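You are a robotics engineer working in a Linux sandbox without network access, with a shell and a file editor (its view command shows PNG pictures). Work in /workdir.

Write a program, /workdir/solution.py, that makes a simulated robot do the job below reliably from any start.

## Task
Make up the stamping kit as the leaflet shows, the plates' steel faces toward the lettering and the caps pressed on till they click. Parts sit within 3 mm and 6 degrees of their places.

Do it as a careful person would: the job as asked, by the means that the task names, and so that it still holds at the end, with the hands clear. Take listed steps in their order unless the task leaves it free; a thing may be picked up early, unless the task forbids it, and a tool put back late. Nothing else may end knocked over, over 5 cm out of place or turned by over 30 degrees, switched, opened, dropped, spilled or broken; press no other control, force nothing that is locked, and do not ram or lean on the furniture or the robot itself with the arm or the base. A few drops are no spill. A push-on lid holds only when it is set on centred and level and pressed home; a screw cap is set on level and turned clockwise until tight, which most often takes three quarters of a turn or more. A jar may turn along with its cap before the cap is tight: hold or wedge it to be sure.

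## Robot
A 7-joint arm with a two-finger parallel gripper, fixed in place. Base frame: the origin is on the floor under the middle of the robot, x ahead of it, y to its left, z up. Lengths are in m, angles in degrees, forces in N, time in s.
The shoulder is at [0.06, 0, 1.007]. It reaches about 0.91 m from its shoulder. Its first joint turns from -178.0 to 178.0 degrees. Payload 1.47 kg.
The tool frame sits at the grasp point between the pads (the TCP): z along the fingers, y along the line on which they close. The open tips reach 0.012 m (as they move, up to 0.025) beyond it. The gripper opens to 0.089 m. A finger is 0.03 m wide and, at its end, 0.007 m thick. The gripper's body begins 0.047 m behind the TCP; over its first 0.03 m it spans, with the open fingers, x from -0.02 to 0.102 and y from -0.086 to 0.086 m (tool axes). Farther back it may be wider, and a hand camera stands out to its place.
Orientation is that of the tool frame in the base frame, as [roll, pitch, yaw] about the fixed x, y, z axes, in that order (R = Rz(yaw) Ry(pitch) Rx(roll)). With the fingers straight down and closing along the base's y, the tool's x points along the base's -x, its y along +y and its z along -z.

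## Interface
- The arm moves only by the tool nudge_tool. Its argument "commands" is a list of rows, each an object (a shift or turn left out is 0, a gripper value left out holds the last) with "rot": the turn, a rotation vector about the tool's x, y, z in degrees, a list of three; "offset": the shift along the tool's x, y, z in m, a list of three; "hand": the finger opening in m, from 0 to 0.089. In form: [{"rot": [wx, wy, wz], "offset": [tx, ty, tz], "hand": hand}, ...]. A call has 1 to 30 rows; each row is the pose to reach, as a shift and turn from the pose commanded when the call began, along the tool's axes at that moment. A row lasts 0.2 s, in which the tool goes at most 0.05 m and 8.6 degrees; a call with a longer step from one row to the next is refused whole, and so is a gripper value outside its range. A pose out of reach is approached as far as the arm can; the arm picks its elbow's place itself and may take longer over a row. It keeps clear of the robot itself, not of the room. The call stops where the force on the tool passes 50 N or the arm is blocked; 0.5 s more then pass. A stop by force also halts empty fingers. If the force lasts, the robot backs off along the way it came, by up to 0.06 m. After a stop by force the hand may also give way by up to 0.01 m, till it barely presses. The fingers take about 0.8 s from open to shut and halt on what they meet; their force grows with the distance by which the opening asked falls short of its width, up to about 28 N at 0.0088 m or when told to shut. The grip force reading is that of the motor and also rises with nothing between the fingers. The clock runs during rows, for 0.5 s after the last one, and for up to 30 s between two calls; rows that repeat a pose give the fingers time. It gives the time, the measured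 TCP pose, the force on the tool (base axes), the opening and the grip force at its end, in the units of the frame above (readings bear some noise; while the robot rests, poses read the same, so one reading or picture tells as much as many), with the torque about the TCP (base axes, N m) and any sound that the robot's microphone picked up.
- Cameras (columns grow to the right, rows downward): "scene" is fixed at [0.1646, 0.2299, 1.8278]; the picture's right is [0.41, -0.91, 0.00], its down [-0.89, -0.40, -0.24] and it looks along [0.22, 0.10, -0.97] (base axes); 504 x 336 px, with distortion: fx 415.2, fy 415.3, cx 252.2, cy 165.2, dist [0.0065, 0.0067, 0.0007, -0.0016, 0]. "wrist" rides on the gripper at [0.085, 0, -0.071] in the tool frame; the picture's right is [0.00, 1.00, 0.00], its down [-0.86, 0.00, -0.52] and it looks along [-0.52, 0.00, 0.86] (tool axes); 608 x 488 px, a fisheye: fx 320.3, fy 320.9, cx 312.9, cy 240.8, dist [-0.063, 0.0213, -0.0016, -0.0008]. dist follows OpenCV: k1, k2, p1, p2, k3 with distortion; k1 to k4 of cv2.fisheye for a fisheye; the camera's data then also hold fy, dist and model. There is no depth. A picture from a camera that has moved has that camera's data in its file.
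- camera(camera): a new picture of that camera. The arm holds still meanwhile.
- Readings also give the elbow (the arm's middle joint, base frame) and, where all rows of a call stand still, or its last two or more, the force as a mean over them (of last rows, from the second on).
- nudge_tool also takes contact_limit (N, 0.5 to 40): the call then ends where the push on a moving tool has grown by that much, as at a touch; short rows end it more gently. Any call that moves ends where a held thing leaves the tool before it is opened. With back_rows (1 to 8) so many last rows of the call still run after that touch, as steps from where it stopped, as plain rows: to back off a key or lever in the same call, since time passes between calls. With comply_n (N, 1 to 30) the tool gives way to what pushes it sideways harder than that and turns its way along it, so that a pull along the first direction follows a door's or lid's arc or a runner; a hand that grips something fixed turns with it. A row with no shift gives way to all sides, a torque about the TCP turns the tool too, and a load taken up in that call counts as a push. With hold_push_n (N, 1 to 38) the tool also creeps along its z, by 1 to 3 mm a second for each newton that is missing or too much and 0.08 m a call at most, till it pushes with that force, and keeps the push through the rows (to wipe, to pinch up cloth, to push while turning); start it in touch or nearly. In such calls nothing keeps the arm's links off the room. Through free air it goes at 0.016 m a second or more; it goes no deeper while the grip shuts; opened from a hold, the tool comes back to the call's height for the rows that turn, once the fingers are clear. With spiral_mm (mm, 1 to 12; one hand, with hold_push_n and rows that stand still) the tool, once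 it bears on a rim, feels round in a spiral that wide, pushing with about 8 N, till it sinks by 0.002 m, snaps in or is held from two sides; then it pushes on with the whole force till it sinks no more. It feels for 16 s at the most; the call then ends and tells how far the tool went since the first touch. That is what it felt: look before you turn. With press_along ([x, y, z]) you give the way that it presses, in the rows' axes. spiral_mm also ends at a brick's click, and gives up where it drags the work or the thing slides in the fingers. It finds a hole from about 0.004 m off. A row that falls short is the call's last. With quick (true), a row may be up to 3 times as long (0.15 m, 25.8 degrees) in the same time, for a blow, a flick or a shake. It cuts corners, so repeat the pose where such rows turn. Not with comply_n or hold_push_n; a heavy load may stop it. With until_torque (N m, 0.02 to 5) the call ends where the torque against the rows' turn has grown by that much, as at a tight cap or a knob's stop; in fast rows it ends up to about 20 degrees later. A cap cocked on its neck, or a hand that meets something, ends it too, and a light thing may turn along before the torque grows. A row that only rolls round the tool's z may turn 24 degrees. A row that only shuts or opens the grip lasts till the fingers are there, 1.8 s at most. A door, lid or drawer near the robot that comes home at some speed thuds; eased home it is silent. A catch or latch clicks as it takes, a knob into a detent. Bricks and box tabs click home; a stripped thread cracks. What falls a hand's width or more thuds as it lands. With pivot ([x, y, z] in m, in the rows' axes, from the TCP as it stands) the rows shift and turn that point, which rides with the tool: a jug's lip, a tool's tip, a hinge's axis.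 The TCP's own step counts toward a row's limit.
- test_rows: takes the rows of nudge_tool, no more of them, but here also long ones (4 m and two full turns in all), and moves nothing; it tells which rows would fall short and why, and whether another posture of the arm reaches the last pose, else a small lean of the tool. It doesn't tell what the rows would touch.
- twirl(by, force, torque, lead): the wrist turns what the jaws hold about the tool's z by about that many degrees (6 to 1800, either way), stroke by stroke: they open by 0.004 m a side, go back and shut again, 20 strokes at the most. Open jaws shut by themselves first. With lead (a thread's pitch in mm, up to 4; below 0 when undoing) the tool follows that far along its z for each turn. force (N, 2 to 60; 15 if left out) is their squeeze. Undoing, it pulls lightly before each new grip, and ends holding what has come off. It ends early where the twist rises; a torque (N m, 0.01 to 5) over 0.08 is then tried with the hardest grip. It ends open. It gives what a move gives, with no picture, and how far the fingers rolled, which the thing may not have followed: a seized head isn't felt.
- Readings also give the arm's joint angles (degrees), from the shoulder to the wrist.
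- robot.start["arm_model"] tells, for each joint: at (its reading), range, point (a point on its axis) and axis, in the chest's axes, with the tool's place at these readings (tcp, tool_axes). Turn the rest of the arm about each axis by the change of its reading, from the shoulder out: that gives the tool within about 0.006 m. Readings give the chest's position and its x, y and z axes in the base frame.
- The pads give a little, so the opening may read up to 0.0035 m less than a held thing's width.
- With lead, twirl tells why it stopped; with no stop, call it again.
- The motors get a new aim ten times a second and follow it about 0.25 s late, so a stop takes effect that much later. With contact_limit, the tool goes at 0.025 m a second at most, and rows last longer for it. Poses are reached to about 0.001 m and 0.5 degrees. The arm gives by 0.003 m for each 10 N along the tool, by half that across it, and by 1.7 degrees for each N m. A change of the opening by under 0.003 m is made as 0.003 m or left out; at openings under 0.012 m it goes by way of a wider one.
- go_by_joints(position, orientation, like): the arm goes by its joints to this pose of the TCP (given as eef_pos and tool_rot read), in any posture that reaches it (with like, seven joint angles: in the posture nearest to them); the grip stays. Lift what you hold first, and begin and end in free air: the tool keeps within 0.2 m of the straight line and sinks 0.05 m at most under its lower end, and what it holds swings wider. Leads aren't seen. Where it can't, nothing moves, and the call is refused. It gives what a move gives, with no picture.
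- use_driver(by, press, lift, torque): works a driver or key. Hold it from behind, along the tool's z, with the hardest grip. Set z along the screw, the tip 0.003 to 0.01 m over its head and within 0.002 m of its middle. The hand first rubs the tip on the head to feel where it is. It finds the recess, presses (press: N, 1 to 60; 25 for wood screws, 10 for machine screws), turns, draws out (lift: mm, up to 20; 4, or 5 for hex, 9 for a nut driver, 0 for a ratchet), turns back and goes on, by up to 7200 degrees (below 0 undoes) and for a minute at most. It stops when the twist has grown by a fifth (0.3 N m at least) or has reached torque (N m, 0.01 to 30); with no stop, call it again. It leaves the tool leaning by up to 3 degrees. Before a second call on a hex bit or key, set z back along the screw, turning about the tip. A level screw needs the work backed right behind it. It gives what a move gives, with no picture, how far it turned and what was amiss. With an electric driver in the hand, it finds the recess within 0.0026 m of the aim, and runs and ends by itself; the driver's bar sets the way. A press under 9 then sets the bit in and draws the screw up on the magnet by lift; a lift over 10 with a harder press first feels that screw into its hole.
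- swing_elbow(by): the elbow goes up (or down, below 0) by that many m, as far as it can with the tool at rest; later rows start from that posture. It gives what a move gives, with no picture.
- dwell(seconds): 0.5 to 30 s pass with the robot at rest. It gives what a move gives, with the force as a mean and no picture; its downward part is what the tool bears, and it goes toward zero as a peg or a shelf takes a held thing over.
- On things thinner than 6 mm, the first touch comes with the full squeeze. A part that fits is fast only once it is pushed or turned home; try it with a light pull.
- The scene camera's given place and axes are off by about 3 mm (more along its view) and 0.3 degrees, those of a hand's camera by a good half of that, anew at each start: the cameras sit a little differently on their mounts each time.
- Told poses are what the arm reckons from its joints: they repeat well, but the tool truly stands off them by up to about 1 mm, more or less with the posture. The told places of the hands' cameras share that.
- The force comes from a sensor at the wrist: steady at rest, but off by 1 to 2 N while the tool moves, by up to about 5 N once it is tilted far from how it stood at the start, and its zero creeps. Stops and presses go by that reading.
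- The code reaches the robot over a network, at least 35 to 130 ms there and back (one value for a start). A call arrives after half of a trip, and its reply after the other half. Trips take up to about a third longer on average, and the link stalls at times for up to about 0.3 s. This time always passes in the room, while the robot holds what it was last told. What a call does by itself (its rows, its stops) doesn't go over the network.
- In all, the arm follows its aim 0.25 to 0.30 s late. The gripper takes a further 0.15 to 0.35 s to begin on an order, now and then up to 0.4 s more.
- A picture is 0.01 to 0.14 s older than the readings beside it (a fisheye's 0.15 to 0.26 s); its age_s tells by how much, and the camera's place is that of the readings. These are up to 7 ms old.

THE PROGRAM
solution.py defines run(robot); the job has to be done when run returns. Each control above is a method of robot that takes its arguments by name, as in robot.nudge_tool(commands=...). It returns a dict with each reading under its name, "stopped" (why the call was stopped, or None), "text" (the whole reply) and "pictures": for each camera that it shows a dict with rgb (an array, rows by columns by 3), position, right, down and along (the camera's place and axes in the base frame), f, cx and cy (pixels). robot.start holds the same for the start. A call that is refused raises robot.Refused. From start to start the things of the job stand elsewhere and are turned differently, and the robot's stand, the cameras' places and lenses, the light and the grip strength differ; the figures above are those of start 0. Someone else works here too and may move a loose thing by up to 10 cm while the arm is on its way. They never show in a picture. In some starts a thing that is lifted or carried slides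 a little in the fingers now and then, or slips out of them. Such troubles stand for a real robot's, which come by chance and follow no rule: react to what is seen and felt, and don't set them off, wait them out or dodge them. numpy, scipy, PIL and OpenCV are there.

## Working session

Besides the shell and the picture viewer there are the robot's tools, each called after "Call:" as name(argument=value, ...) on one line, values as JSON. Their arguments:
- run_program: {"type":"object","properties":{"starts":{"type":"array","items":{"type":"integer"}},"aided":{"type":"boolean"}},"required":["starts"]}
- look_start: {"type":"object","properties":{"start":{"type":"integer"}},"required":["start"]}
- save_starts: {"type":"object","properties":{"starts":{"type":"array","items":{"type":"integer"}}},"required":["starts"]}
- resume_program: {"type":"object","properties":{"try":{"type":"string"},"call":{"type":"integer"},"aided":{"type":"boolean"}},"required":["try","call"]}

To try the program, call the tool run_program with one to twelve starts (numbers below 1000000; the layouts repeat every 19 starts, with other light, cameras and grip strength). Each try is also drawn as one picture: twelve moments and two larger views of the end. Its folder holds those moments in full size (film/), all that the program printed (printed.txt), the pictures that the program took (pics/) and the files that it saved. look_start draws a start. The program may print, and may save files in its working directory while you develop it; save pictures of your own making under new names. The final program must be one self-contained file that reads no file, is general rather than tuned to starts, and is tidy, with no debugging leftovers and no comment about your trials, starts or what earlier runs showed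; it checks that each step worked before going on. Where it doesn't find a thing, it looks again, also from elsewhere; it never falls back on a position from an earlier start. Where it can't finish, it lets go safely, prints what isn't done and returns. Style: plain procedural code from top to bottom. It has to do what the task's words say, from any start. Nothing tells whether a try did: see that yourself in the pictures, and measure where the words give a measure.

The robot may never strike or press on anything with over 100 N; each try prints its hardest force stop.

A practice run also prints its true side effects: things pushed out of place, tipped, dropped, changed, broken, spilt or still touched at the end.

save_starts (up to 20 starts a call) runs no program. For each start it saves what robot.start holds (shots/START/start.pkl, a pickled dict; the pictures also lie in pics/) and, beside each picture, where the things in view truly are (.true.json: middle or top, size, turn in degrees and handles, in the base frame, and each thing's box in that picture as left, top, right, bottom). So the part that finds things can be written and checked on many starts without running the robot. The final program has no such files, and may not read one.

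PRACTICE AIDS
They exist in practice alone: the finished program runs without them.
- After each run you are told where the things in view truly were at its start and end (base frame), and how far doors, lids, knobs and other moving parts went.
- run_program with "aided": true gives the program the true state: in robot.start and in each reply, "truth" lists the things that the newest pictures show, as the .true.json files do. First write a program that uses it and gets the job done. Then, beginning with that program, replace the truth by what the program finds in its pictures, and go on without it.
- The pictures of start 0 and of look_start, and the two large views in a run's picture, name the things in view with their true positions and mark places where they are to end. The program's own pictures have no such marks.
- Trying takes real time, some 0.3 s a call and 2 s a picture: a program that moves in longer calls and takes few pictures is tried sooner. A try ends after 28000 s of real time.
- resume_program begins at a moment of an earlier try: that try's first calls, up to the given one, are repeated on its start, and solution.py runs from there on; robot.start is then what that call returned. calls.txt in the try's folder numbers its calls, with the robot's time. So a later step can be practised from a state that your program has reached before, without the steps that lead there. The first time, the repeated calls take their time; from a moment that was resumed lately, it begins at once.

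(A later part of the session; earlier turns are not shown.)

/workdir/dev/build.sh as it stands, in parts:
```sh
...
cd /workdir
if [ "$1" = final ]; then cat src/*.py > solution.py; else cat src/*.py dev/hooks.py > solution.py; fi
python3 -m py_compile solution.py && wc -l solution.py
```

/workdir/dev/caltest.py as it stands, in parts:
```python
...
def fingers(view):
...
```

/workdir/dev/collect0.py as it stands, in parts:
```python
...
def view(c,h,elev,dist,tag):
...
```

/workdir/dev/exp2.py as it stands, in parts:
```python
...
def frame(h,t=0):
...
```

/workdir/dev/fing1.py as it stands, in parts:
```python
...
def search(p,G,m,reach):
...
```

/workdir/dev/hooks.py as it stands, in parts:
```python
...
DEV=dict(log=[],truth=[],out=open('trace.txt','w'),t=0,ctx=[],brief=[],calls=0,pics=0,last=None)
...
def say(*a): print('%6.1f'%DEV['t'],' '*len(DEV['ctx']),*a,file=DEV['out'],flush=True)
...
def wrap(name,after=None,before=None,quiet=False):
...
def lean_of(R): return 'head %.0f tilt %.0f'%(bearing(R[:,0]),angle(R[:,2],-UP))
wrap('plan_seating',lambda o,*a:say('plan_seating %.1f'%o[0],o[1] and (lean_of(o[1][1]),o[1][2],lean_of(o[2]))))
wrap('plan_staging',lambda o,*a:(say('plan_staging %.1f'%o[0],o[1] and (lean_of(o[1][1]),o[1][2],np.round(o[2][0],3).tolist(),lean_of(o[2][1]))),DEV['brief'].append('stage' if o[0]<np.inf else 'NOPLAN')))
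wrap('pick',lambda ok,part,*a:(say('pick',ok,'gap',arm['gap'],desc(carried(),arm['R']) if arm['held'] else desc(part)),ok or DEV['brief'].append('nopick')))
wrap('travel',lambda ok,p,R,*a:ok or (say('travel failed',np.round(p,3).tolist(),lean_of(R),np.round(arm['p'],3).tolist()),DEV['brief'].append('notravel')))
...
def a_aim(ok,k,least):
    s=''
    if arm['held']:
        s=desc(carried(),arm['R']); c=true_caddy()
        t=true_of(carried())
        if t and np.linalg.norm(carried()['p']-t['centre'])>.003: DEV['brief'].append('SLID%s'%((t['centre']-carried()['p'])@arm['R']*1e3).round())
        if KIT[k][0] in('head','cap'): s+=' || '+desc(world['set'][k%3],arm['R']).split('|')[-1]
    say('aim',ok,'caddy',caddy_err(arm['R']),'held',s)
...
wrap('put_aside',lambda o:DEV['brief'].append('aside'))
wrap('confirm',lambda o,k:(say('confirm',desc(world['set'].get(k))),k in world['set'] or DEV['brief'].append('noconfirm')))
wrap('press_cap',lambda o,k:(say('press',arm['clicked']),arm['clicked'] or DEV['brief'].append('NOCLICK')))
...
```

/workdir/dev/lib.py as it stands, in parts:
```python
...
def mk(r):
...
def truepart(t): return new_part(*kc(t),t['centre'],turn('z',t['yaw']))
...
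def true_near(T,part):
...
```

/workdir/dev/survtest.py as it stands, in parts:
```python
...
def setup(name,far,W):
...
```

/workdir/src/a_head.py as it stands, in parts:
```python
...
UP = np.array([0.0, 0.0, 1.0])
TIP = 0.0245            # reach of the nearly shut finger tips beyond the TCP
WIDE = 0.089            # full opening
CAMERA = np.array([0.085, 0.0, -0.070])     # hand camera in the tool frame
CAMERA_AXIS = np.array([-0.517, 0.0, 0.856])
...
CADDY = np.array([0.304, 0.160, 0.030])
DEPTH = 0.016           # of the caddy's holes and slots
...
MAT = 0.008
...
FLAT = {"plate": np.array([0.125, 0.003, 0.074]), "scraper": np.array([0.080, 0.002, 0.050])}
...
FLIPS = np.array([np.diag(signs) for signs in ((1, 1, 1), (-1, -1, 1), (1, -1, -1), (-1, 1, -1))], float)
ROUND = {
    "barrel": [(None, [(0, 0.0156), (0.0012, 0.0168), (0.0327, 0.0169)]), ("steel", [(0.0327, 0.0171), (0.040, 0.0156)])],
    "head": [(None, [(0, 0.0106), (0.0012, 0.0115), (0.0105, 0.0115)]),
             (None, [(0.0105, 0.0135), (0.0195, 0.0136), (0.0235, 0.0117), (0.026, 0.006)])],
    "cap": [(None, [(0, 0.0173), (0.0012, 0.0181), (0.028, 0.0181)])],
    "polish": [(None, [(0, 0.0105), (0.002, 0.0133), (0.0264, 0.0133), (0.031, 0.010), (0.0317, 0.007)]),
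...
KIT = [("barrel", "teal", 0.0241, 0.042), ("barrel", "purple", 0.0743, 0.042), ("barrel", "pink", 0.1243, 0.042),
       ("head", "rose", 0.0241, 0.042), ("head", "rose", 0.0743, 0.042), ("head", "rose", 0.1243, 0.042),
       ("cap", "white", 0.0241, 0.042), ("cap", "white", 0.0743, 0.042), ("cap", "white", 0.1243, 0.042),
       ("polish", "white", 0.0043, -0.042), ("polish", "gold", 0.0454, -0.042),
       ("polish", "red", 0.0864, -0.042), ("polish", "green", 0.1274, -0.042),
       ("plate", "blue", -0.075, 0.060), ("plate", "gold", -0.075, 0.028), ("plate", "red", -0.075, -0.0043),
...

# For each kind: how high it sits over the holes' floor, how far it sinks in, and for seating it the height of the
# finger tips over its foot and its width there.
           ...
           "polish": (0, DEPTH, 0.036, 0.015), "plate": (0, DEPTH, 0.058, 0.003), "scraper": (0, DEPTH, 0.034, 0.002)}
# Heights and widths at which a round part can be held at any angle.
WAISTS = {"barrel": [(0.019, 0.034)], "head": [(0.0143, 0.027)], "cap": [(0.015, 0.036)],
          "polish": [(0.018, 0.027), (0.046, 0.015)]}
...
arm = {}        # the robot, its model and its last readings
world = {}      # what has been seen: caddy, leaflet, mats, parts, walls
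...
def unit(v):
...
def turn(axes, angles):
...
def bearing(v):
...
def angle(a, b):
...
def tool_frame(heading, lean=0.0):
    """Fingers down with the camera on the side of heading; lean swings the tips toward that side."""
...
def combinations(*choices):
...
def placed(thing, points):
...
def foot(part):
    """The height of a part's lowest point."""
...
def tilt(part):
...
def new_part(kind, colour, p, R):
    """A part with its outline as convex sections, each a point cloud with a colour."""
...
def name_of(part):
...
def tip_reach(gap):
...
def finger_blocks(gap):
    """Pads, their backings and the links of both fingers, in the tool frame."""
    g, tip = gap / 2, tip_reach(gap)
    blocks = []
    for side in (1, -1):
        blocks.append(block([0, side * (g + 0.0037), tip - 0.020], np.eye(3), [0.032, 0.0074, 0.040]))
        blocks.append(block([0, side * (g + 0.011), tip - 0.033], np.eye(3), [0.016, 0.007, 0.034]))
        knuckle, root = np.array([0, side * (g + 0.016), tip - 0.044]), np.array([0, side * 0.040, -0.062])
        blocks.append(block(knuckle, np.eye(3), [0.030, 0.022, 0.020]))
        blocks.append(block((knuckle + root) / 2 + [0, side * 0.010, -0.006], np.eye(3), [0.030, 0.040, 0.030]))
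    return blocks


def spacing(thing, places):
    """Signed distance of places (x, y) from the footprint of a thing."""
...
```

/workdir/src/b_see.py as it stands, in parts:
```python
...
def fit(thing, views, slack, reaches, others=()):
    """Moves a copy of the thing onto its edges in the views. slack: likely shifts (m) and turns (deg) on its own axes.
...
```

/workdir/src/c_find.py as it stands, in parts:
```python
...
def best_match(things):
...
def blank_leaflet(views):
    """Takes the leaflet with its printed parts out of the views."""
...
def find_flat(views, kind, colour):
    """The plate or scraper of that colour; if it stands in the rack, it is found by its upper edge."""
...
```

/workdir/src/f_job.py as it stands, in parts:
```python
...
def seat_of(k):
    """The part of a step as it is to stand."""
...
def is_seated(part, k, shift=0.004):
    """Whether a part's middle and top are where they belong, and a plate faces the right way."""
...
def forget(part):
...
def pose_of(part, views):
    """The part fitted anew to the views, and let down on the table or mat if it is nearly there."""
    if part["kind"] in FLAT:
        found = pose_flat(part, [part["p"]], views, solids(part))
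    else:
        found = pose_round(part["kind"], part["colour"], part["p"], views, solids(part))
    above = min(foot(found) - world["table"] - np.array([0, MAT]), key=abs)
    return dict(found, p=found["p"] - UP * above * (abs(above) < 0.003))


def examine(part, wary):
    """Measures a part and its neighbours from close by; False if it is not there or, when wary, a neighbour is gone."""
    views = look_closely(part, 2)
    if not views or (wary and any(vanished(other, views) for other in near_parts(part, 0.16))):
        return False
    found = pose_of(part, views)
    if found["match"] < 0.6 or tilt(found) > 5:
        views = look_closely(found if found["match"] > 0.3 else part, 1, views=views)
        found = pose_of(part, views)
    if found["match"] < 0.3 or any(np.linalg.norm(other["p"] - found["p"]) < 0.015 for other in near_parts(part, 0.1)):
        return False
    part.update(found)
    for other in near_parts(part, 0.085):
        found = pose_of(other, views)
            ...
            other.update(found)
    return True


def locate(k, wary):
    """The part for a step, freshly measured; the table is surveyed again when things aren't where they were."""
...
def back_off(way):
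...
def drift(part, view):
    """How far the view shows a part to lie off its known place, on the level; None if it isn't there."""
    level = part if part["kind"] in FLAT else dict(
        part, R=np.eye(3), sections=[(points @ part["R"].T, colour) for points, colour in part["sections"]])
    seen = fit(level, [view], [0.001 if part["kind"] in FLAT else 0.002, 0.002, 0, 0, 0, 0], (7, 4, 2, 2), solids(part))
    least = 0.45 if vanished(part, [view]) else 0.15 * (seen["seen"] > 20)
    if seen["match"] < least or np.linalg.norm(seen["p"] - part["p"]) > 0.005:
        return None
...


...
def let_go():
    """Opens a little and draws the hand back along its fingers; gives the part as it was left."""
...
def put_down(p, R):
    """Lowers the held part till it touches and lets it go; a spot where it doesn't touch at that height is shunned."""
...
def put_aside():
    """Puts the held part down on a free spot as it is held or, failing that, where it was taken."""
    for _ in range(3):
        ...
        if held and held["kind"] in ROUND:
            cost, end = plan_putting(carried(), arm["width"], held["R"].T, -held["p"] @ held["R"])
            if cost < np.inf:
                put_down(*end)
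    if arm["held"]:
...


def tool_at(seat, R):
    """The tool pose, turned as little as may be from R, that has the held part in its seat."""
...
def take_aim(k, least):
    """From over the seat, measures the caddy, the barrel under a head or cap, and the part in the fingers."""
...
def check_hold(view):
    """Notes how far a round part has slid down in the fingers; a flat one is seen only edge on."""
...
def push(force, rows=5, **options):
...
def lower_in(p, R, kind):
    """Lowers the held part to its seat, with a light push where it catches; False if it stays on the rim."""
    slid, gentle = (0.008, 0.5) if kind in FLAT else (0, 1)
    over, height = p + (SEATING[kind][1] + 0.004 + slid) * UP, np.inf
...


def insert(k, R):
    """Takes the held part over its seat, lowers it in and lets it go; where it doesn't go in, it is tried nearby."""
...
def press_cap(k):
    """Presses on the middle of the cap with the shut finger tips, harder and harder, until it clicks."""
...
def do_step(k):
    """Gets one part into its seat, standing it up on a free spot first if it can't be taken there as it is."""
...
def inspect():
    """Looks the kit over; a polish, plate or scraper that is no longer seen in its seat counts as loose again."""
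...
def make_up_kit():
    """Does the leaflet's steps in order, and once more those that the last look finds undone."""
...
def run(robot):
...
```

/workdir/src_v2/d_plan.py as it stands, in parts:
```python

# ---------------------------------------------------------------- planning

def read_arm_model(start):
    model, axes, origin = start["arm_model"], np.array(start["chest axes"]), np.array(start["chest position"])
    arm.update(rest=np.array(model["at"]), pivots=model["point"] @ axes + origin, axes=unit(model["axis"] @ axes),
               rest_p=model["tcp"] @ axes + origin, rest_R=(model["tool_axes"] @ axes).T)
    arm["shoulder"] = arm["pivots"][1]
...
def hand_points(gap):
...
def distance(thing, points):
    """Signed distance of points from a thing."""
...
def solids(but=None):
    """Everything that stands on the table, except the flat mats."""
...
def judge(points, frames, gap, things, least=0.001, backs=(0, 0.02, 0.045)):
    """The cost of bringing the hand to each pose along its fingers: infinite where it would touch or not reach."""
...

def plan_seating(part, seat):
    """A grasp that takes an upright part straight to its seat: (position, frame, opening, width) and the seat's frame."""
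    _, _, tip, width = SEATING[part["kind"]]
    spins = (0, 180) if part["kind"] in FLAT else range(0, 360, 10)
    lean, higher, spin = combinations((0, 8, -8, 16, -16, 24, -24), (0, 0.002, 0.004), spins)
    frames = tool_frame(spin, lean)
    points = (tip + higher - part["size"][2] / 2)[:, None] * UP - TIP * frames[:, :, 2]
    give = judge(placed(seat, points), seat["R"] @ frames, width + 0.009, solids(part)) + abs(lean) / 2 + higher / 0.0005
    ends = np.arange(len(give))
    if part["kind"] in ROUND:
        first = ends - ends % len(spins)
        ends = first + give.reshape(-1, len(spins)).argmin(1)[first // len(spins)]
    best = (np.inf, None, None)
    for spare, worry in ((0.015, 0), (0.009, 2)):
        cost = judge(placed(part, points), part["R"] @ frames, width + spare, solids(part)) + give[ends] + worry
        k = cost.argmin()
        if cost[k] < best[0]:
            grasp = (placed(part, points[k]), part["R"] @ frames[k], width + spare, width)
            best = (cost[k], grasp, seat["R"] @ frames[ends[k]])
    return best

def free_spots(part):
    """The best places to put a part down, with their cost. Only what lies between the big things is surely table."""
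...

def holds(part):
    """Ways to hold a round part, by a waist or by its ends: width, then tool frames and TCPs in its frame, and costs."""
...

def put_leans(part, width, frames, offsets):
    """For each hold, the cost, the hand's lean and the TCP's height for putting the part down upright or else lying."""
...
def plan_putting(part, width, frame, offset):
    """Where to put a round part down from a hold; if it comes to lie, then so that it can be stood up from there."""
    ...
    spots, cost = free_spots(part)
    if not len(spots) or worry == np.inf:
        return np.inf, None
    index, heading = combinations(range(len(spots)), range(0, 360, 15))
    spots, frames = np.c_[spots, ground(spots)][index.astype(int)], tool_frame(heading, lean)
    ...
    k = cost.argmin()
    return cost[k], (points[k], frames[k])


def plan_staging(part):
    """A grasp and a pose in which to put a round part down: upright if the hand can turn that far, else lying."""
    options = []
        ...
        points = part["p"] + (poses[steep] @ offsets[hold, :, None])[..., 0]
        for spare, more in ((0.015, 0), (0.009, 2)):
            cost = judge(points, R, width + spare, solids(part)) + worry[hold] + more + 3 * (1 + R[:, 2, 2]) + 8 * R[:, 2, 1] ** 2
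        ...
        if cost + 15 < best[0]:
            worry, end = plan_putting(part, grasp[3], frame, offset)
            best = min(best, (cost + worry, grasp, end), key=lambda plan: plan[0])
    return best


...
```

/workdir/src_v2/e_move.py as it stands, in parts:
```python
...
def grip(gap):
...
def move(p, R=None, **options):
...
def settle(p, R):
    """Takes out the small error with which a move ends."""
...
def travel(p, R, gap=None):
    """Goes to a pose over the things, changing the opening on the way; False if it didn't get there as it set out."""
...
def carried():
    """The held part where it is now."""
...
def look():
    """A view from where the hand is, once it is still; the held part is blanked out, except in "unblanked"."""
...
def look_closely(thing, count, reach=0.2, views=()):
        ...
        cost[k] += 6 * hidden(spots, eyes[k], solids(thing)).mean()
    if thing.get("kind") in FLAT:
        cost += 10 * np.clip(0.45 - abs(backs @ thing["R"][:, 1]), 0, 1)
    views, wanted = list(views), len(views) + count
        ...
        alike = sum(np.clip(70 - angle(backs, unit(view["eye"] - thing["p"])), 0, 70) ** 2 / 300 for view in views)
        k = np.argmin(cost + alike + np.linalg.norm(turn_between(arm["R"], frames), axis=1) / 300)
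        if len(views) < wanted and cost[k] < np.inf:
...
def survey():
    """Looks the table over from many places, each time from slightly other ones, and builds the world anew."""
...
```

```bash
cd /workdir && python3 - <<'E'
s=open('src/d_plan.py').read()

old=s[s.index("def plan_seating("):s.index("def free_spots(")]
new='''def plan_seating(part, seat):
    """The cost, the grasp (position, frame, opening, width) and the last tool frame to seat an upright round part."""
    _, _, tip, width = SEATING[part["kind"]]
    lean, higher, spin = combinations((0, 8, -8, 16, -16, 24, -24), (0, 0.002, 0.004), range(0, 360, 10))
    frames = tool_frame(spin, lean)
    points = (tip + higher - part["size"][2] / 2)[:, None] * UP - TIP * frames[:, :, 2]
    give = judge(placed(seat, points), seat["R"] @ frames, width + 0.009, solids(part)) + abs(lean) / 2 + higher / 0.0005
    ends = np.repeat(np.arange(0, len(give), 36) + give.reshape(-1, 36).argmin(1), 36)
    best = (np.inf, None, None)
    for spare, worry in SPARES:
        cost = judge(placed(part, points), part["R"] @ frames, width + spare, solids(part)) + give[ends] + worry
        k = cost.argmin()
        if cost[k] < best[0]:
            grasp = (placed(part, points[k]), part["R"] @ frames[k], width + spare, width)
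            best = (cost[k], grasp, seat["R"] @ frames[ends[k]])
    return best


'''
s=s.replace(old,new)

old=s[s.index("def holds("):s.index("def put_leans(")]
new='''def round_holds(part):
    """Ways to hold a round part, by a waist or by its ends."""
    ways = []
    for height, width in WAISTS[part["kind"]]:
        lean, side, depth = combinations(np.arange(-180, 180, 7.5), np.arange(-2, 3) * 0.004, (0.004, 0.008))
        ways.append((width, height - part["size"][2] / 2, tool_frame(0, lean), side, depth, 3 * (width < 0.02)))
    end, side, depth = combinations((90, -90), np.arange(-3, 4) * 0.004, (0.004, 0.008))
    ways.append((part["size"][2], 0, turn("x", end[:, None]) @ tool_frame(0), side, depth, 8))
    for width, height, frames, side, depth, cost in ways:
        offsets = height * UP - side[:, None] * frames[:, :, 0] - (tip_reach(width) - depth)[:, None] * frames[:, :, 2]
        yield width, frames, offsets, cost + (side / 0.006) ** 2 + (0.008 - depth) / 0.002


def flat_holds(part):
    """Ways to hold a flat part: by its faces from any edge, or across its long edges with the tips level with the far face."""
    half, leans = part["size"] / 2, (0, 10, -10, 20, -20, 32, -32, 45, -45, 58, -58)
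    edge, along, depth, lean, spin = combinations((0, 90, 180, 270), (0, 0.4, -0.4, 0.8, -0.8), (0.022, 0.015, 0.008), leans, (0, 180))
    sides = turn("y", edge[:, None])
    frames = sides @ tool_frame(spin, lean)
    tips = (sides[:, :, 0] * along[:, None] + sides[:, :, 2]) * half - depth[:, None] * sides[:, :, 2]
    yield 2 * half[1], frames, tips - TIP * frames[:, :, 2], 8 * abs(along) + ((0.022 - depth) / 0.004) ** 2 + abs(lean) / 5
    face, along, lean, spin = combinations((90, -90), (0, 0.35, -0.35, 0.7, -0.7), leans, (0, 180))
    sides = turn("x", face[:, None])
    frames = sides @ tool_frame(spin, lean)
    tips = (sides[:, :, 0] * along[:, None] - 0.8 * sides[:, :, 2]) * half + PAD * np.sign(lean)[:, None] * frames[:, :, 0]
    yield 2 * half[2], frames, tips - tip_reach(2 * half[2]) * frames[:, :, 2], 8 + 8 * abs(along) + abs(lean) / 15


def holds(part):
    """The ways to hold a part in which only the pads touch it: width, then tool frames and TCPs in its frame, and costs."""
    for width, frames, offsets, cost in flat_holds(part) if part["kind"] in FLAT else round_holds(part):
        cloud = offsets[:, None] + hand_points(width + 0.003) @ frames.transpose(0, 2, 1)
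        free = np.array([distance(dict(part, p=np.zeros(3), R=np.eye(3)), points).min() > 0.0005 for points in cloud])
        yield width, frames[free], offsets[free], cost[free]


def plan_flat(part, k):
    """A grasp for a flat part and the pose to leave it in: its seat or, on the way there, on end in its slot or lying."""
    ways = list(holds(part))
    widths = np.concatenate([np.full(len(way[1]), way[0]) for way in ways])
    frames, offsets, worry = (np.concatenate([way[n] for way in ways]) for n in (1, 2, 3))

    def costs(thing, spare, wanted):
        cost, R = np.full(len(widths), np.inf), thing["R"] @ frames
        for width, *_ in ways:
            some = wanted & (widths == width) & (R[:, 2, 2] < -0.3)
            cost[some] = judge(placed(thing, offsets[some]), R[some], width + spare, solids(part), 0.0005)
        return cost

    takes = np.array([costs(part, spare, True) + more + worry for spare, more in SPARES])
    take = takes.min(0)
    ends = [seat_of(k, flip) for flip in FLIPS[:1 if part["kind"] == "plate" else 4]]
    gives = [costs(end, 0.009, take < np.inf) for end in ends]
    further = np.arange(len(ends)) * 2.0
    if np.min(take + gives) > 35:
        mat, size = world["mats"][1], part["size"]
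        ends += [seat_of(k, turn("y", 90) @ flip) for flip in FLIPS]
        lying = turn("x", 90 * np.sign(part["R"][2, 1] + 1e-9))
        if all(spacing(mat, other["p"][:2]) > 0 for other in world["parts"] if other is not part):
            ends += [dict(part, p=mat["p"] + UP * (MAT + size[1]) / 2, R=turn("z", yaw) @ lying) for yaw in range(0, 360, 30)]
        gives, further = np.array([costs(end, 0.009, True) for end in ends]), np.r_[further, np.full(len(ends) - len(further), np.inf)]
        for _ in range(2):
            further = np.minimum(further, 25 + (gives + worry + (gives + further[:, None]).min(0)).min(1))
    total = take + gives + further[:, None]
    end, hold = np.unravel_index(total.argmin(), total.shape)
    opening = widths[hold] + SPARES[takes[:, hold].argmin()][0]
    return total.min(), (placed(part, offsets[hold]), part["R"] @ frames[hold], opening, widths[hold]), ends[end]


'''
s=s.replace(old,new)
s=s.replace("for spare, more in ((0.015, 0), (0.009, 2)):","for spare, more in SPARES:")
open('src/d_plan.py','w').write(s)

s=open('src/a_head.py').read()
s=s.replace('''WIDE = 0.089            # full opening
''','''PAD = 0.016             # half of a finger's width
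WIDE = 0.089            # full opening
SPARES = ((0.015, 0), (0.009, 2))           # how much wider than a part the fingers open, and what that costs a plan
''')
s=s.replace("np.eye(3), [0.032, 0.0074, 0.040]","np.eye(3), [2 * PAD, 0.0074, 0.040]")
old=s[s.index("# For each kind: how high"):s.index("# Heights and widths")]
new='''# For each kind: how high it sits over the holes' floor, how far it sinks in, and for seating a round one the height of
# the finger tips over its foot and its width there.
SEATING = {"barrel": (0, DEPTH, 0.020, 0.034), "head": (0.030, 0.010, 0.0115, 0.027), "cap": (0.032, 0.023, 0.008, 0.036),
           "polish": (0, DEPTH, 0.036, 0.015), "plate": (0, DEPTH), "scraper": (0, DEPTH)}
'''
s=s.replace(old,new)
open('src/a_head.py','w').write(s)

s=open('src/e_move.py').read()
old=s[s.index('''    if thing.get("kind") in FLAT:
        cost += 10'''):s.index("        k = np.argmin(cost + alike")]
new='''    normal = thing["R"][:, 1] * (thing.get("kind") in FLAT)
    cost += 10 * np.clip(0.45 - abs(backs @ normal), 0, 1)
    views, wanted = list(views), len(views) + count
    for _ in range(count + 2):
        earlier = [unit(view["eye"] - thing["p"]) for view in views]
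        alike = sum(np.clip(70 - angle(backs, back), 0, 70) ** 2 / 300 + 4 * (backs @ normal * (back @ normal) > 0) for back in earlier)
'''
s=s.replace(old,new)
open('src/e_move.py','w').write(s)
E
grep -n "def " src/f_job.py
```

```text
5:def seat_of(k):
15:def is_seated(part, k, shift=0.004):
23:def forget(part):
27:def near_parts(part, reach):
31:def vanished(part, views):
42:def pose_of(part, views):
52:def examine(part, wary):
71:def locate(k, wary):
85:def back_off(way):
89:def drift(part, view):
101:def pick(part, p, R, opening, width):
124:def let_go():
132:def put_down(p, R):
145:def put_aside():
158:def tool_at(seat, R):
165:def take_aim(k, least):
181:def check_hold(view):
191:def push(force, rows=5, **options):
195:def lower_in(p, R, kind):
212:def insert(k, R):
231:def confirm(k):
241:def press_cap(k):
260:def do_step(k):
292:def inspect():
303:def make_up_kit():
313:def run(robot):
```

```bash
cd /workdir && python3 - <<'E'
s=open('src/f_job.py').read()
def sub(a,b,new):
    global s
    i=s.index(a); j=s.index(b,i); s=s[:i]+new+s[j:]
sub("def seat_of(","def is_seated(",'''def seat_of(k, stance=np.eye(3)):
    """The part of a step as it is to stand or, turned by the stance, as it may stand there in between."""
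    kind, colour, x, y = KIT[k]
    seat = new_part(kind, colour, placed(world["caddy"], np.array([x, y, CADDY[2] / 2 - DEPTH])), world["caddy"]["R"] @ stance)
    if kind in ("head", "cap"):
        seat["p"][:2] = world["set"][k % 3]["p"][:2]
    seat["p"][2] += SEATING[kind][0] + abs(stance[2]) @ seat["size"] / 2
    return seat


''')
s=s.replace('''let down on the table or mat if it is nearly there''','''let down on the table, mat or caddy if it is nearly there''')
s=s.replace("np.array([0, MAT]), key=abs)","np.array([0, MAT, CADDY[2]]), key=abs)")
s=s.replace('''    if found["match"] < 0.3 or any(np.linalg''','''    if found["match"] < 0.4:
        world["doubts"].append((name_of(part), part["p"]))
    if found["match"] < 0.3 or any(np.linalg''')
sub('''    level = part if part["kind"] in FLAT''','''    least = 0.45''','''    R = turn("z", bearing(arm["R"][:, 1]))
    level = dict(part, R=R, sections=[(points @ part["R"].T @ R, colour) for points, colour in part["sections"]])
    seen = fit(level, [view], [0.002, 0.001 if part["kind"] in FLAT else 0.002, 0, 0, 0, 0], (7, 4, 2, 2), solids(part))
''')
sub("def pick(","def let_go(",'''def by_edges(part, width):
    return part["kind"] in FLAT and width > 2 * part["size"][1]


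def pick(part, p, R, opening, width):
    """Checks the part once more from just before the grasp, takes it and lifts it."""
    if not travel(p - 0.04 * R[:, 2], R, opening):
        return False
    shift, world["stale"] = drift(part, look()), True
    if shift is None:
        return False
    p, part["p"] = p + shift, part["p"] + shift
    settle(p - 0.04 * R[:, 2], R)
    move(p, R, step=0.01, contact_limit=6)
    if np.linalg.norm(arm["p"] - p) < 0.004:
        if by_edges(part, width):
            ahead = (tip_reach(width) - tip_reach(opening)) * R[:, 2]      # the tips come forward as they shut
            move(p + ahead + 0.003 * R[:, 2], R, step=0.002, contact_limit=2.5)
            settle(arm["p"] - ahead, R)
        grip(0)
        if abs(arm["gap"] - width) < min(0.005, 0.6 * width):
            arm.update(held=dict(part, p=(part["p"] - arm["p"]) @ arm["R"] * [1, 0, 1], R=R.T @ part["R"]), taken=part, width=width)
            forget(part)
            world["stale"] = False
            move(arm["p"] + 0.04 * UP, step=0.01)
            return bool(arm["held"])
        grip(opening)
    back_off(0.04)
    return False


''')
sub("def check_hold(","def push(",'''def check_hold(view):
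    """Notes how the part has moved in the fingers; one that is held by its faces is seen only edge on."""
    part = found = carried()
    if part["kind"] in ROUND:
        found = best_match(fit(dict(part, p=part["p"] - slide * UP), [view], [0.0003, 0.0003, 0.003, 0, 0, 0], (5, 3, 2))
                           for slide in (0, 0.004, 0.008, 0.012))
        found["p"] = part["p"] + (found["p"] - part["p"]) * UP * (part["p"][2] - found["p"][2] > 0.0015)
    elif by_edges(part, arm["width"]):
        found = fit(part, [view], [0.003, 0.001, 0.0003, 0, 0, 3], (10, 6, 3, 2))
    if found is not part and found["match"] > 0.3:
        arm["held"].update(p=(found["p"] - arm["p"]) @ arm["R"], R=arm["R"].T @ found["R"])


def feel_foot():
    """Touches the caddy's top with the held part, to feel how far it stands out of the fingers."""
    start, top = arm["p"], world["caddy"]["p"][2] + CADDY[2] / 2
    if not move(start + (top - 0.006 - foot(carried())) * UP, step=0.002, contact_limit=2.5) and arm["held"]:
        arm["held"]["p"] = arm["held"]["p"] + (top - foot(carried())) * UP @ arm["R"]
    move(arm["p"] + 0.02 * UP, step=0.01)


''')
s=s.replace("slid, gentle = (0.008, 0.5)","slid, gentle = (0.009, 0.5)")
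sub("def insert(","def press_cap(",'''def insert(k, R):
    """Takes the held part over its seat, lowers it in and lets it go; where it doesn't go in, it is tried nearby."""
    kind, surveys = KIT[k][0], world["surveys"]
    stance = np.round(world["caddy"]["R"].T @ R @ arm["held"]["R"]) if kind in FLAT else np.eye(3)
    for x, y in ((0, 0), (0, 0), (1, 0), (-1, 0), (0, 1), (0, -1), (1, 1), (-1, -1), (1, -1), (-1, 1), (2, 0), (-2, 0)):
        if not arm["held"]:
            break
        p, R = tool_at(seat_of(k, stance), R)
        if not travel(p + (SEATING[kind][1] + 0.028) * UP - 0.011 * (kind in FLAT) * world["caddy"]["R"][:, 1], R):
            break
        if not take_aim(k, 0.42 if world["surveys"] == surveys else 0.25):
            if arm["held"]:
                survey()
            continue
        if kind in FLAT:
            feel_foot()
        if arm["held"]:
            p, R = tool_at(seat_of(k, stance), R)
            if lower_in(p + turn("z", bearing(R[:, 1])) @ [0.0013 * y, 0.0018 * x, 0], R, kind):
                let_go()
                confirm(k, stance)
                return True
    return False


def confirm(k, stance):
    """Looks whether the part just let go stands in its seat. If not, or if it had to be turned up, it needs a closer look."""
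    seat = seat_of(k, stance)
    found = fit(seat, [look()], [0.002, 0.002, 0, 3, 3 * (seat["kind"] in ROUND), 0], (7, 4, 2, 2), solids())
    if found["match"] > 0.25 and is_seated(found, k) and tilt(arm["taken"]) < 15:
        world["set"][k] = dict(found, R=seat["R"]) if seat["kind"] in ROUND else found
    else:
        world["parts"].append(dict(seat, match=0.0))


''')
sub("def do_step(","def inspect(",'''def do_step(k):
    """Gets one part into its seat, setting it down and taking it anew on the way if it can't be taken there as it is."""
    arm["clicked"] = False
    for attempt in range(10):
        part = locate(k, attempt % 2 == 0)
        if part is None:
            return False
        part["tries"] = part.get("tries", 0) + 1
        if is_seated(part, k, 0.004 + 0.002 * (part["tries"] > 3)):
            forget(part)
            world["set"][k] = part
        else:
            cost, grasp, p, R = plan_flat(part, k) if part["kind"] in FLAT else plan_round(part, k)
            if cost == np.inf:
                world["stale"] = attempt % 2 == 1
            elif pick(part, *grasp):
                insert(k, R) if p is None else put_down(p, R)
        if arm["held"]:
            put_aside()
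        if arm["held"]:
            return False
        if k in world["set"] and KIT[k][0] == "cap":
            press_cap(k)
            if not arm["clicked"]:
                world["parts"].append(dict(world["set"].pop(k), match=0.0))
        if k in world["set"]:
            return True
    return False


''')
s=s.replace('''                insert(k, R) if p is None else put_down(p, R)
''','''                if p is None:
                    insert(k, R)
                else:
                    put_down(p, R)
''')
open('src/f_job.py','w').write(s)

s=open('src/d_plan.py').read()
s=s.replace('''    """The cost, the grasp (position, frame, opening, width) and the last tool frame to seat an upright round part."""''','''    """The plan that takes an upright round part straight to its seat."""''')
s=s.replace('''    best = (np.inf, None, None)
    for spare, worry in SPARES:''','''    best = NO_PLAN
    for spare, worry in SPARES:''').replace('best = (cost[k], grasp, seat["R"] @ frames[ends[k]])','best = (cost[k], grasp, None, seat["R"] @ frames[ends[k]])')
s=s.replace('''    if not len(spots) or worry == np.inf:
        return np.inf, None
''','''    if not len(spots) or worry == np.inf:
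        return np.inf, None, None
''').replace("    return cost[k], (points[k], frames[k])\n","    return cost[k], points[k], frames[k]\n")
s=s.replace('''    """A grasp and a pose in which to put a round part down: upright if the hand can turn that far, else lying."""''','''    """The plan to put a round part down elsewhere: upright if the hand can turn that far, else lying."""''')
s=s.replace('''    best = (np.inf, None, None)
    for cost, grasp, frame''','''    best = NO_PLAN
    for cost, grasp, frame''').replace('''            worry, end = plan_putting(part, grasp[3], frame, offset)
            best = min(best, (cost + worry, grasp, end), key=lambda plan: plan[0])
    return best
''','''            worry, p, R = plan_putting(part, grasp[3], frame, offset)
            best = min(best, (cost + worry, grasp, p, R), key=lambda plan: plan[0])
    return best


def plan_round(part, k):
    direct = plan_seating(part, seat_of(k)) if tilt(part) < 7 else NO_PLAN
    staged = plan_staging(part) if direct[0] > 22 else NO_PLAN
    return direct if direct[0] < staged[0] + 5 else staged
''')
s=s.replace('''    """A grasp for a flat part and the pose to leave it in: its seat or, on the way there, on end in its slot or lying."""''','''    """The plan that takes a flat part to its seat or, as a step toward that, stands it on end in its slot or lays it down."""''')
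s=s.replace('''    opening = widths[hold] + SPARES[takes[:, hold].argmin()][0]
    return total.min(), (placed(part, offsets[hold]), part["R"] @ frames[hold], opening, widths[hold]), ends[end]
''','''    grasp = (placed(part, offsets[hold]), part["R"] @ frames[hold], widths[hold] + SPARES[takes[:, hold].argmin()][0], widths[hold])
    lies = abs(ends[end]["R"][2, 1]) > 0.5
    return total.min(), grasp, placed(ends[end], offsets[hold]) if lies else None, ends[end]["R"] @ frames[hold]
''')
s=s.replace('''# ---------------------------------------------------------------- planning
''','''# ---------------------------------------------------------------- planning

# A plan: its cost, the grasp (position, frame, opening, width), and the tool's last position (None: in the caddy) and frame.
NO_PLAN = (np.inf, None, None, None)

''')
open('src/d_plan.py','w').write(s)
s=open('src/f_job.py').read()
s=s.replace('''            cost, end = plan_putting(carried(), arm["width"], held["R"].T, -held["p"] @ held["R"])
            if cost < np.inf:
                put_down(*end)''','''            cost, p, R = plan_putting(carried(), arm["width"], held["R"].T, -held["p"] @ held["R"])
            if cost < np.inf:
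                put_down(p, R)''')
sub("def make_up_kit(","def run(",'''def make_up_kit():
    """Does the leaflet's steps in order, and once more those that are left or that the last look finds undone."""
    for last in (False, True):
        for k, (kind, *_) in enumerate(KIT):
            if k not in world["set"] and not arm["held"] and (kind not in ("head", "cap") or k - 3 in world["set"]):
                do_step(k)
        if not last and not arm["held"]:
            inspect()


''')
open('src/f_job.py','w').write(s)

s=open('dev/hooks.py').read()
i=s.index("wrap('plan_seating'"); j=s.index("wrap('pick'")
s=s[:i]+'''def a_plan(o,part,k):
    say('plan %.1f'%o[0],o[1] and (lean_of(o[1][1]),'open %.3f w %.3f'%o[1][2:],o[2] is not None and np.round(o[2],3).tolist(),lean_of(o[3])))
    if o[0]==np.inf: DEV['brief'].append('NOPLAN')
    elif o[2] is not None: DEV['brief'].append('stage')
    elif part['kind'] in FLAT and (o[1][3]>.01 or tilt(part)>15): DEV['brief'].append('%s(t%.0f,c%.0f)'%('edge' if o[1][3]>.01 else 'face',tilt(part),o[0]))
wrap('plan_round',a_plan); wrap('plan_flat',a_plan)
def b_feel(): DEV['before']=arm['held']['p'].copy()
wrap('feel_foot',lambda o:arm['held'] and say('feel',(arm['held']['p']-DEV['before'])*1e3),b_feel)
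'''+s[j:]
s=s.replace("wrap('confirm',lambda o,k:","wrap('confirm',lambda o,k,st:")
s=s.replace("if t and np.linalg.norm(carried()['p']-t['centre'])>.003:","if t and np.linalg.norm(carried()['p']-t['centre'])>.0035:")
open('dev/hooks.py','w').write(s)
E
cat > dev/flatplan.py <<'E'
import os; os.environ['OMP_NUM_THREADS']=os.environ['OPENBLAS_NUM_THREADS']='1'
exec(open('/workdir/dev/survtest.py').read().split("if __name__")[0])
cv2.setNumThreads(1)
import re,multiprocessing as mp
def one(a):
    name,far,near,T,W=a
    setup(name,far,W); world.update(W); world['doubts']=[]; world['parts']=[]; t0=time.process_time()
    V=[mk(r) for r in far+near[:3]]; blank_leaflet(V); out=[]
    for k in range(13): world['set'][k]=seat_of(k)
    for k in range(13,17):
        if k in world['set']: continue
        p=find_flat(V,*KIT[k][:2]); t=true_near(T,p)
        if np.linalg.norm(p['p']-t['centre'])>.02: continue
        if t['tilt']<7 and abs(t['centre'][2]-.748-p['size'][2]/2)<.002: p=dict(truepart(t),match=1)
        above=min(foot(p)-world['table']-np.array([0,MAT,.03]),key=abs); p['p'][2]-=above*(abs(above)<.004)
        world['parts'].append(p)
    for k in range(13,17):
        c=[p for p in world['parts'] if name_of(p)==KIT[k][:2]]
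        if not c: continue
        part=c[0]; o='  %d'%k
        for it in range(4):
            t0=time.process_time(); cost,g,p,R=plan_flat(part,k); o+=' | t%.0f c%.0f %.0fs'%(tilt(part),cost,time.process_time()-t0)
            if cost==np.inf: break
            o+=' %.0f>%.0f o%.0f w%.0f %s'%(angle(g[1][:,2],-UP),angle(R[:,2],-UP),g[2]*1e3,g[3]*1e3,'slot' if p is None else 'mat')
            M=R@g[1].T
            if p is None:
                st=np.round(world['caddy']['R'].T@M@part['R']); e=seat_of(k,st); part.update(p=e['p'],R=e['R'])
                if abs(st[2,2])>.5: o+=' at %s'%(((g[0]+TIP*g[1][:,2]-c0)@R0*1e3).round() if it==0 and 0 else ''); break
            else: part['p']=p+M@(part['p']-g[0]); part['R']=M@part['R']
        out.append(o); forget(part); world['set'][k]=seat_of(k)
    return name+'\n'+'\n'.join(out)
jobs=(a for a in surveys() if re.search(sys.argv[1],a[0]) and '#' in a[0])
with mp.Pool(2) as P:
    for o in P.imap(one,jobs):
        if o: print(o,flush=True)
E
time python3 dev/flatplan.py '018_start(0#1|8#2|9#1|12#0|14#1)|019.*#1'
```

```text
018_start0#1
  15 | t89 cinf 4s
  16 | t0 c6 2s 0>0 o17 w2 slot at 
018_start12#0
  13 | t0 c2 2s 0>0 o18 w3 slot at 
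  14 | t0 c3 2s 0>0 o18 w3 slot at 
  15 | t0 c2 2s 0>0 o18 w3 slot at 
  16 | t0 c5 2s 0>0 o17 w2 slot at 
018_start14#1
  14 | t0 c5 1s 0>0 o18 w3 slot at 
  15 | t0 c2 1s 0>0 o18 w3 slot at 
  16 | t0 c5 2s 0>0 o17 w2 slot at 
018_start8#2
  16 | t20 c6 2s 20>0 o17 w2 slot at 
018_start9#1
  16 | t0 c5 2s 0>0 o17 w2 slot at 
019_start14#1
  13 | t90 c89 4s 0>0 o89 w74 mat | t90 c51 4s 58>32 o89 w74 slot | t90 c6 1s 70>20 o18 w3 slot at 
  14 | t90 cinf 4s
  15 | t88 c59 4s 44>45 o89 w74 slot | t90 c14 1s 70>20 o18 w3 slot at 
  16 | t88 c120 7s 10>10 o65 w50 mat | t90 c75 7s 58>32 o65 w50 slot | t90 c17 2s 20>70 o17 w2 slot at 
019_start16#1
  13 | t90 c102 3s 0>0 o89 w74 mat | t90 c64 3s 45>45 o89 w74 slot | t90 c24 1s 58>32 o18 w3 slot at 
  14 | t91 c90 3s 20>70 o89 w74 slot | t90 c32 1s 58>32 o18 w3 slot at 
  16 | t91 c75 5s 57>32 o65 w50 slot | t90 c20 1s 32>58 o17 w2 slot at 
019_start22#1
  13 | t89 c58 3s 31>58 o89 w74 slot | t90 c12 1s 58>32 o18 w3 slot at 
  14 | t90 c82 3s 20>70 o89 w74 slot | t90 c16 1s 70>20 o18 w3 slot at 
  15 | t92 c95 3s 20>20 o89 w74 mat | t90 c54 3s 45>45 o89 w74 slot | t90 c14 1s 70>20 o18 w3 slot at 
  16 | t92 c65 6s 45>45 o65 w50 slot | t90 c21 2s 32>58 o17 w2 slot at 
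real	1m49.000s
user	3m0.464s
sys	0m3.652s
```

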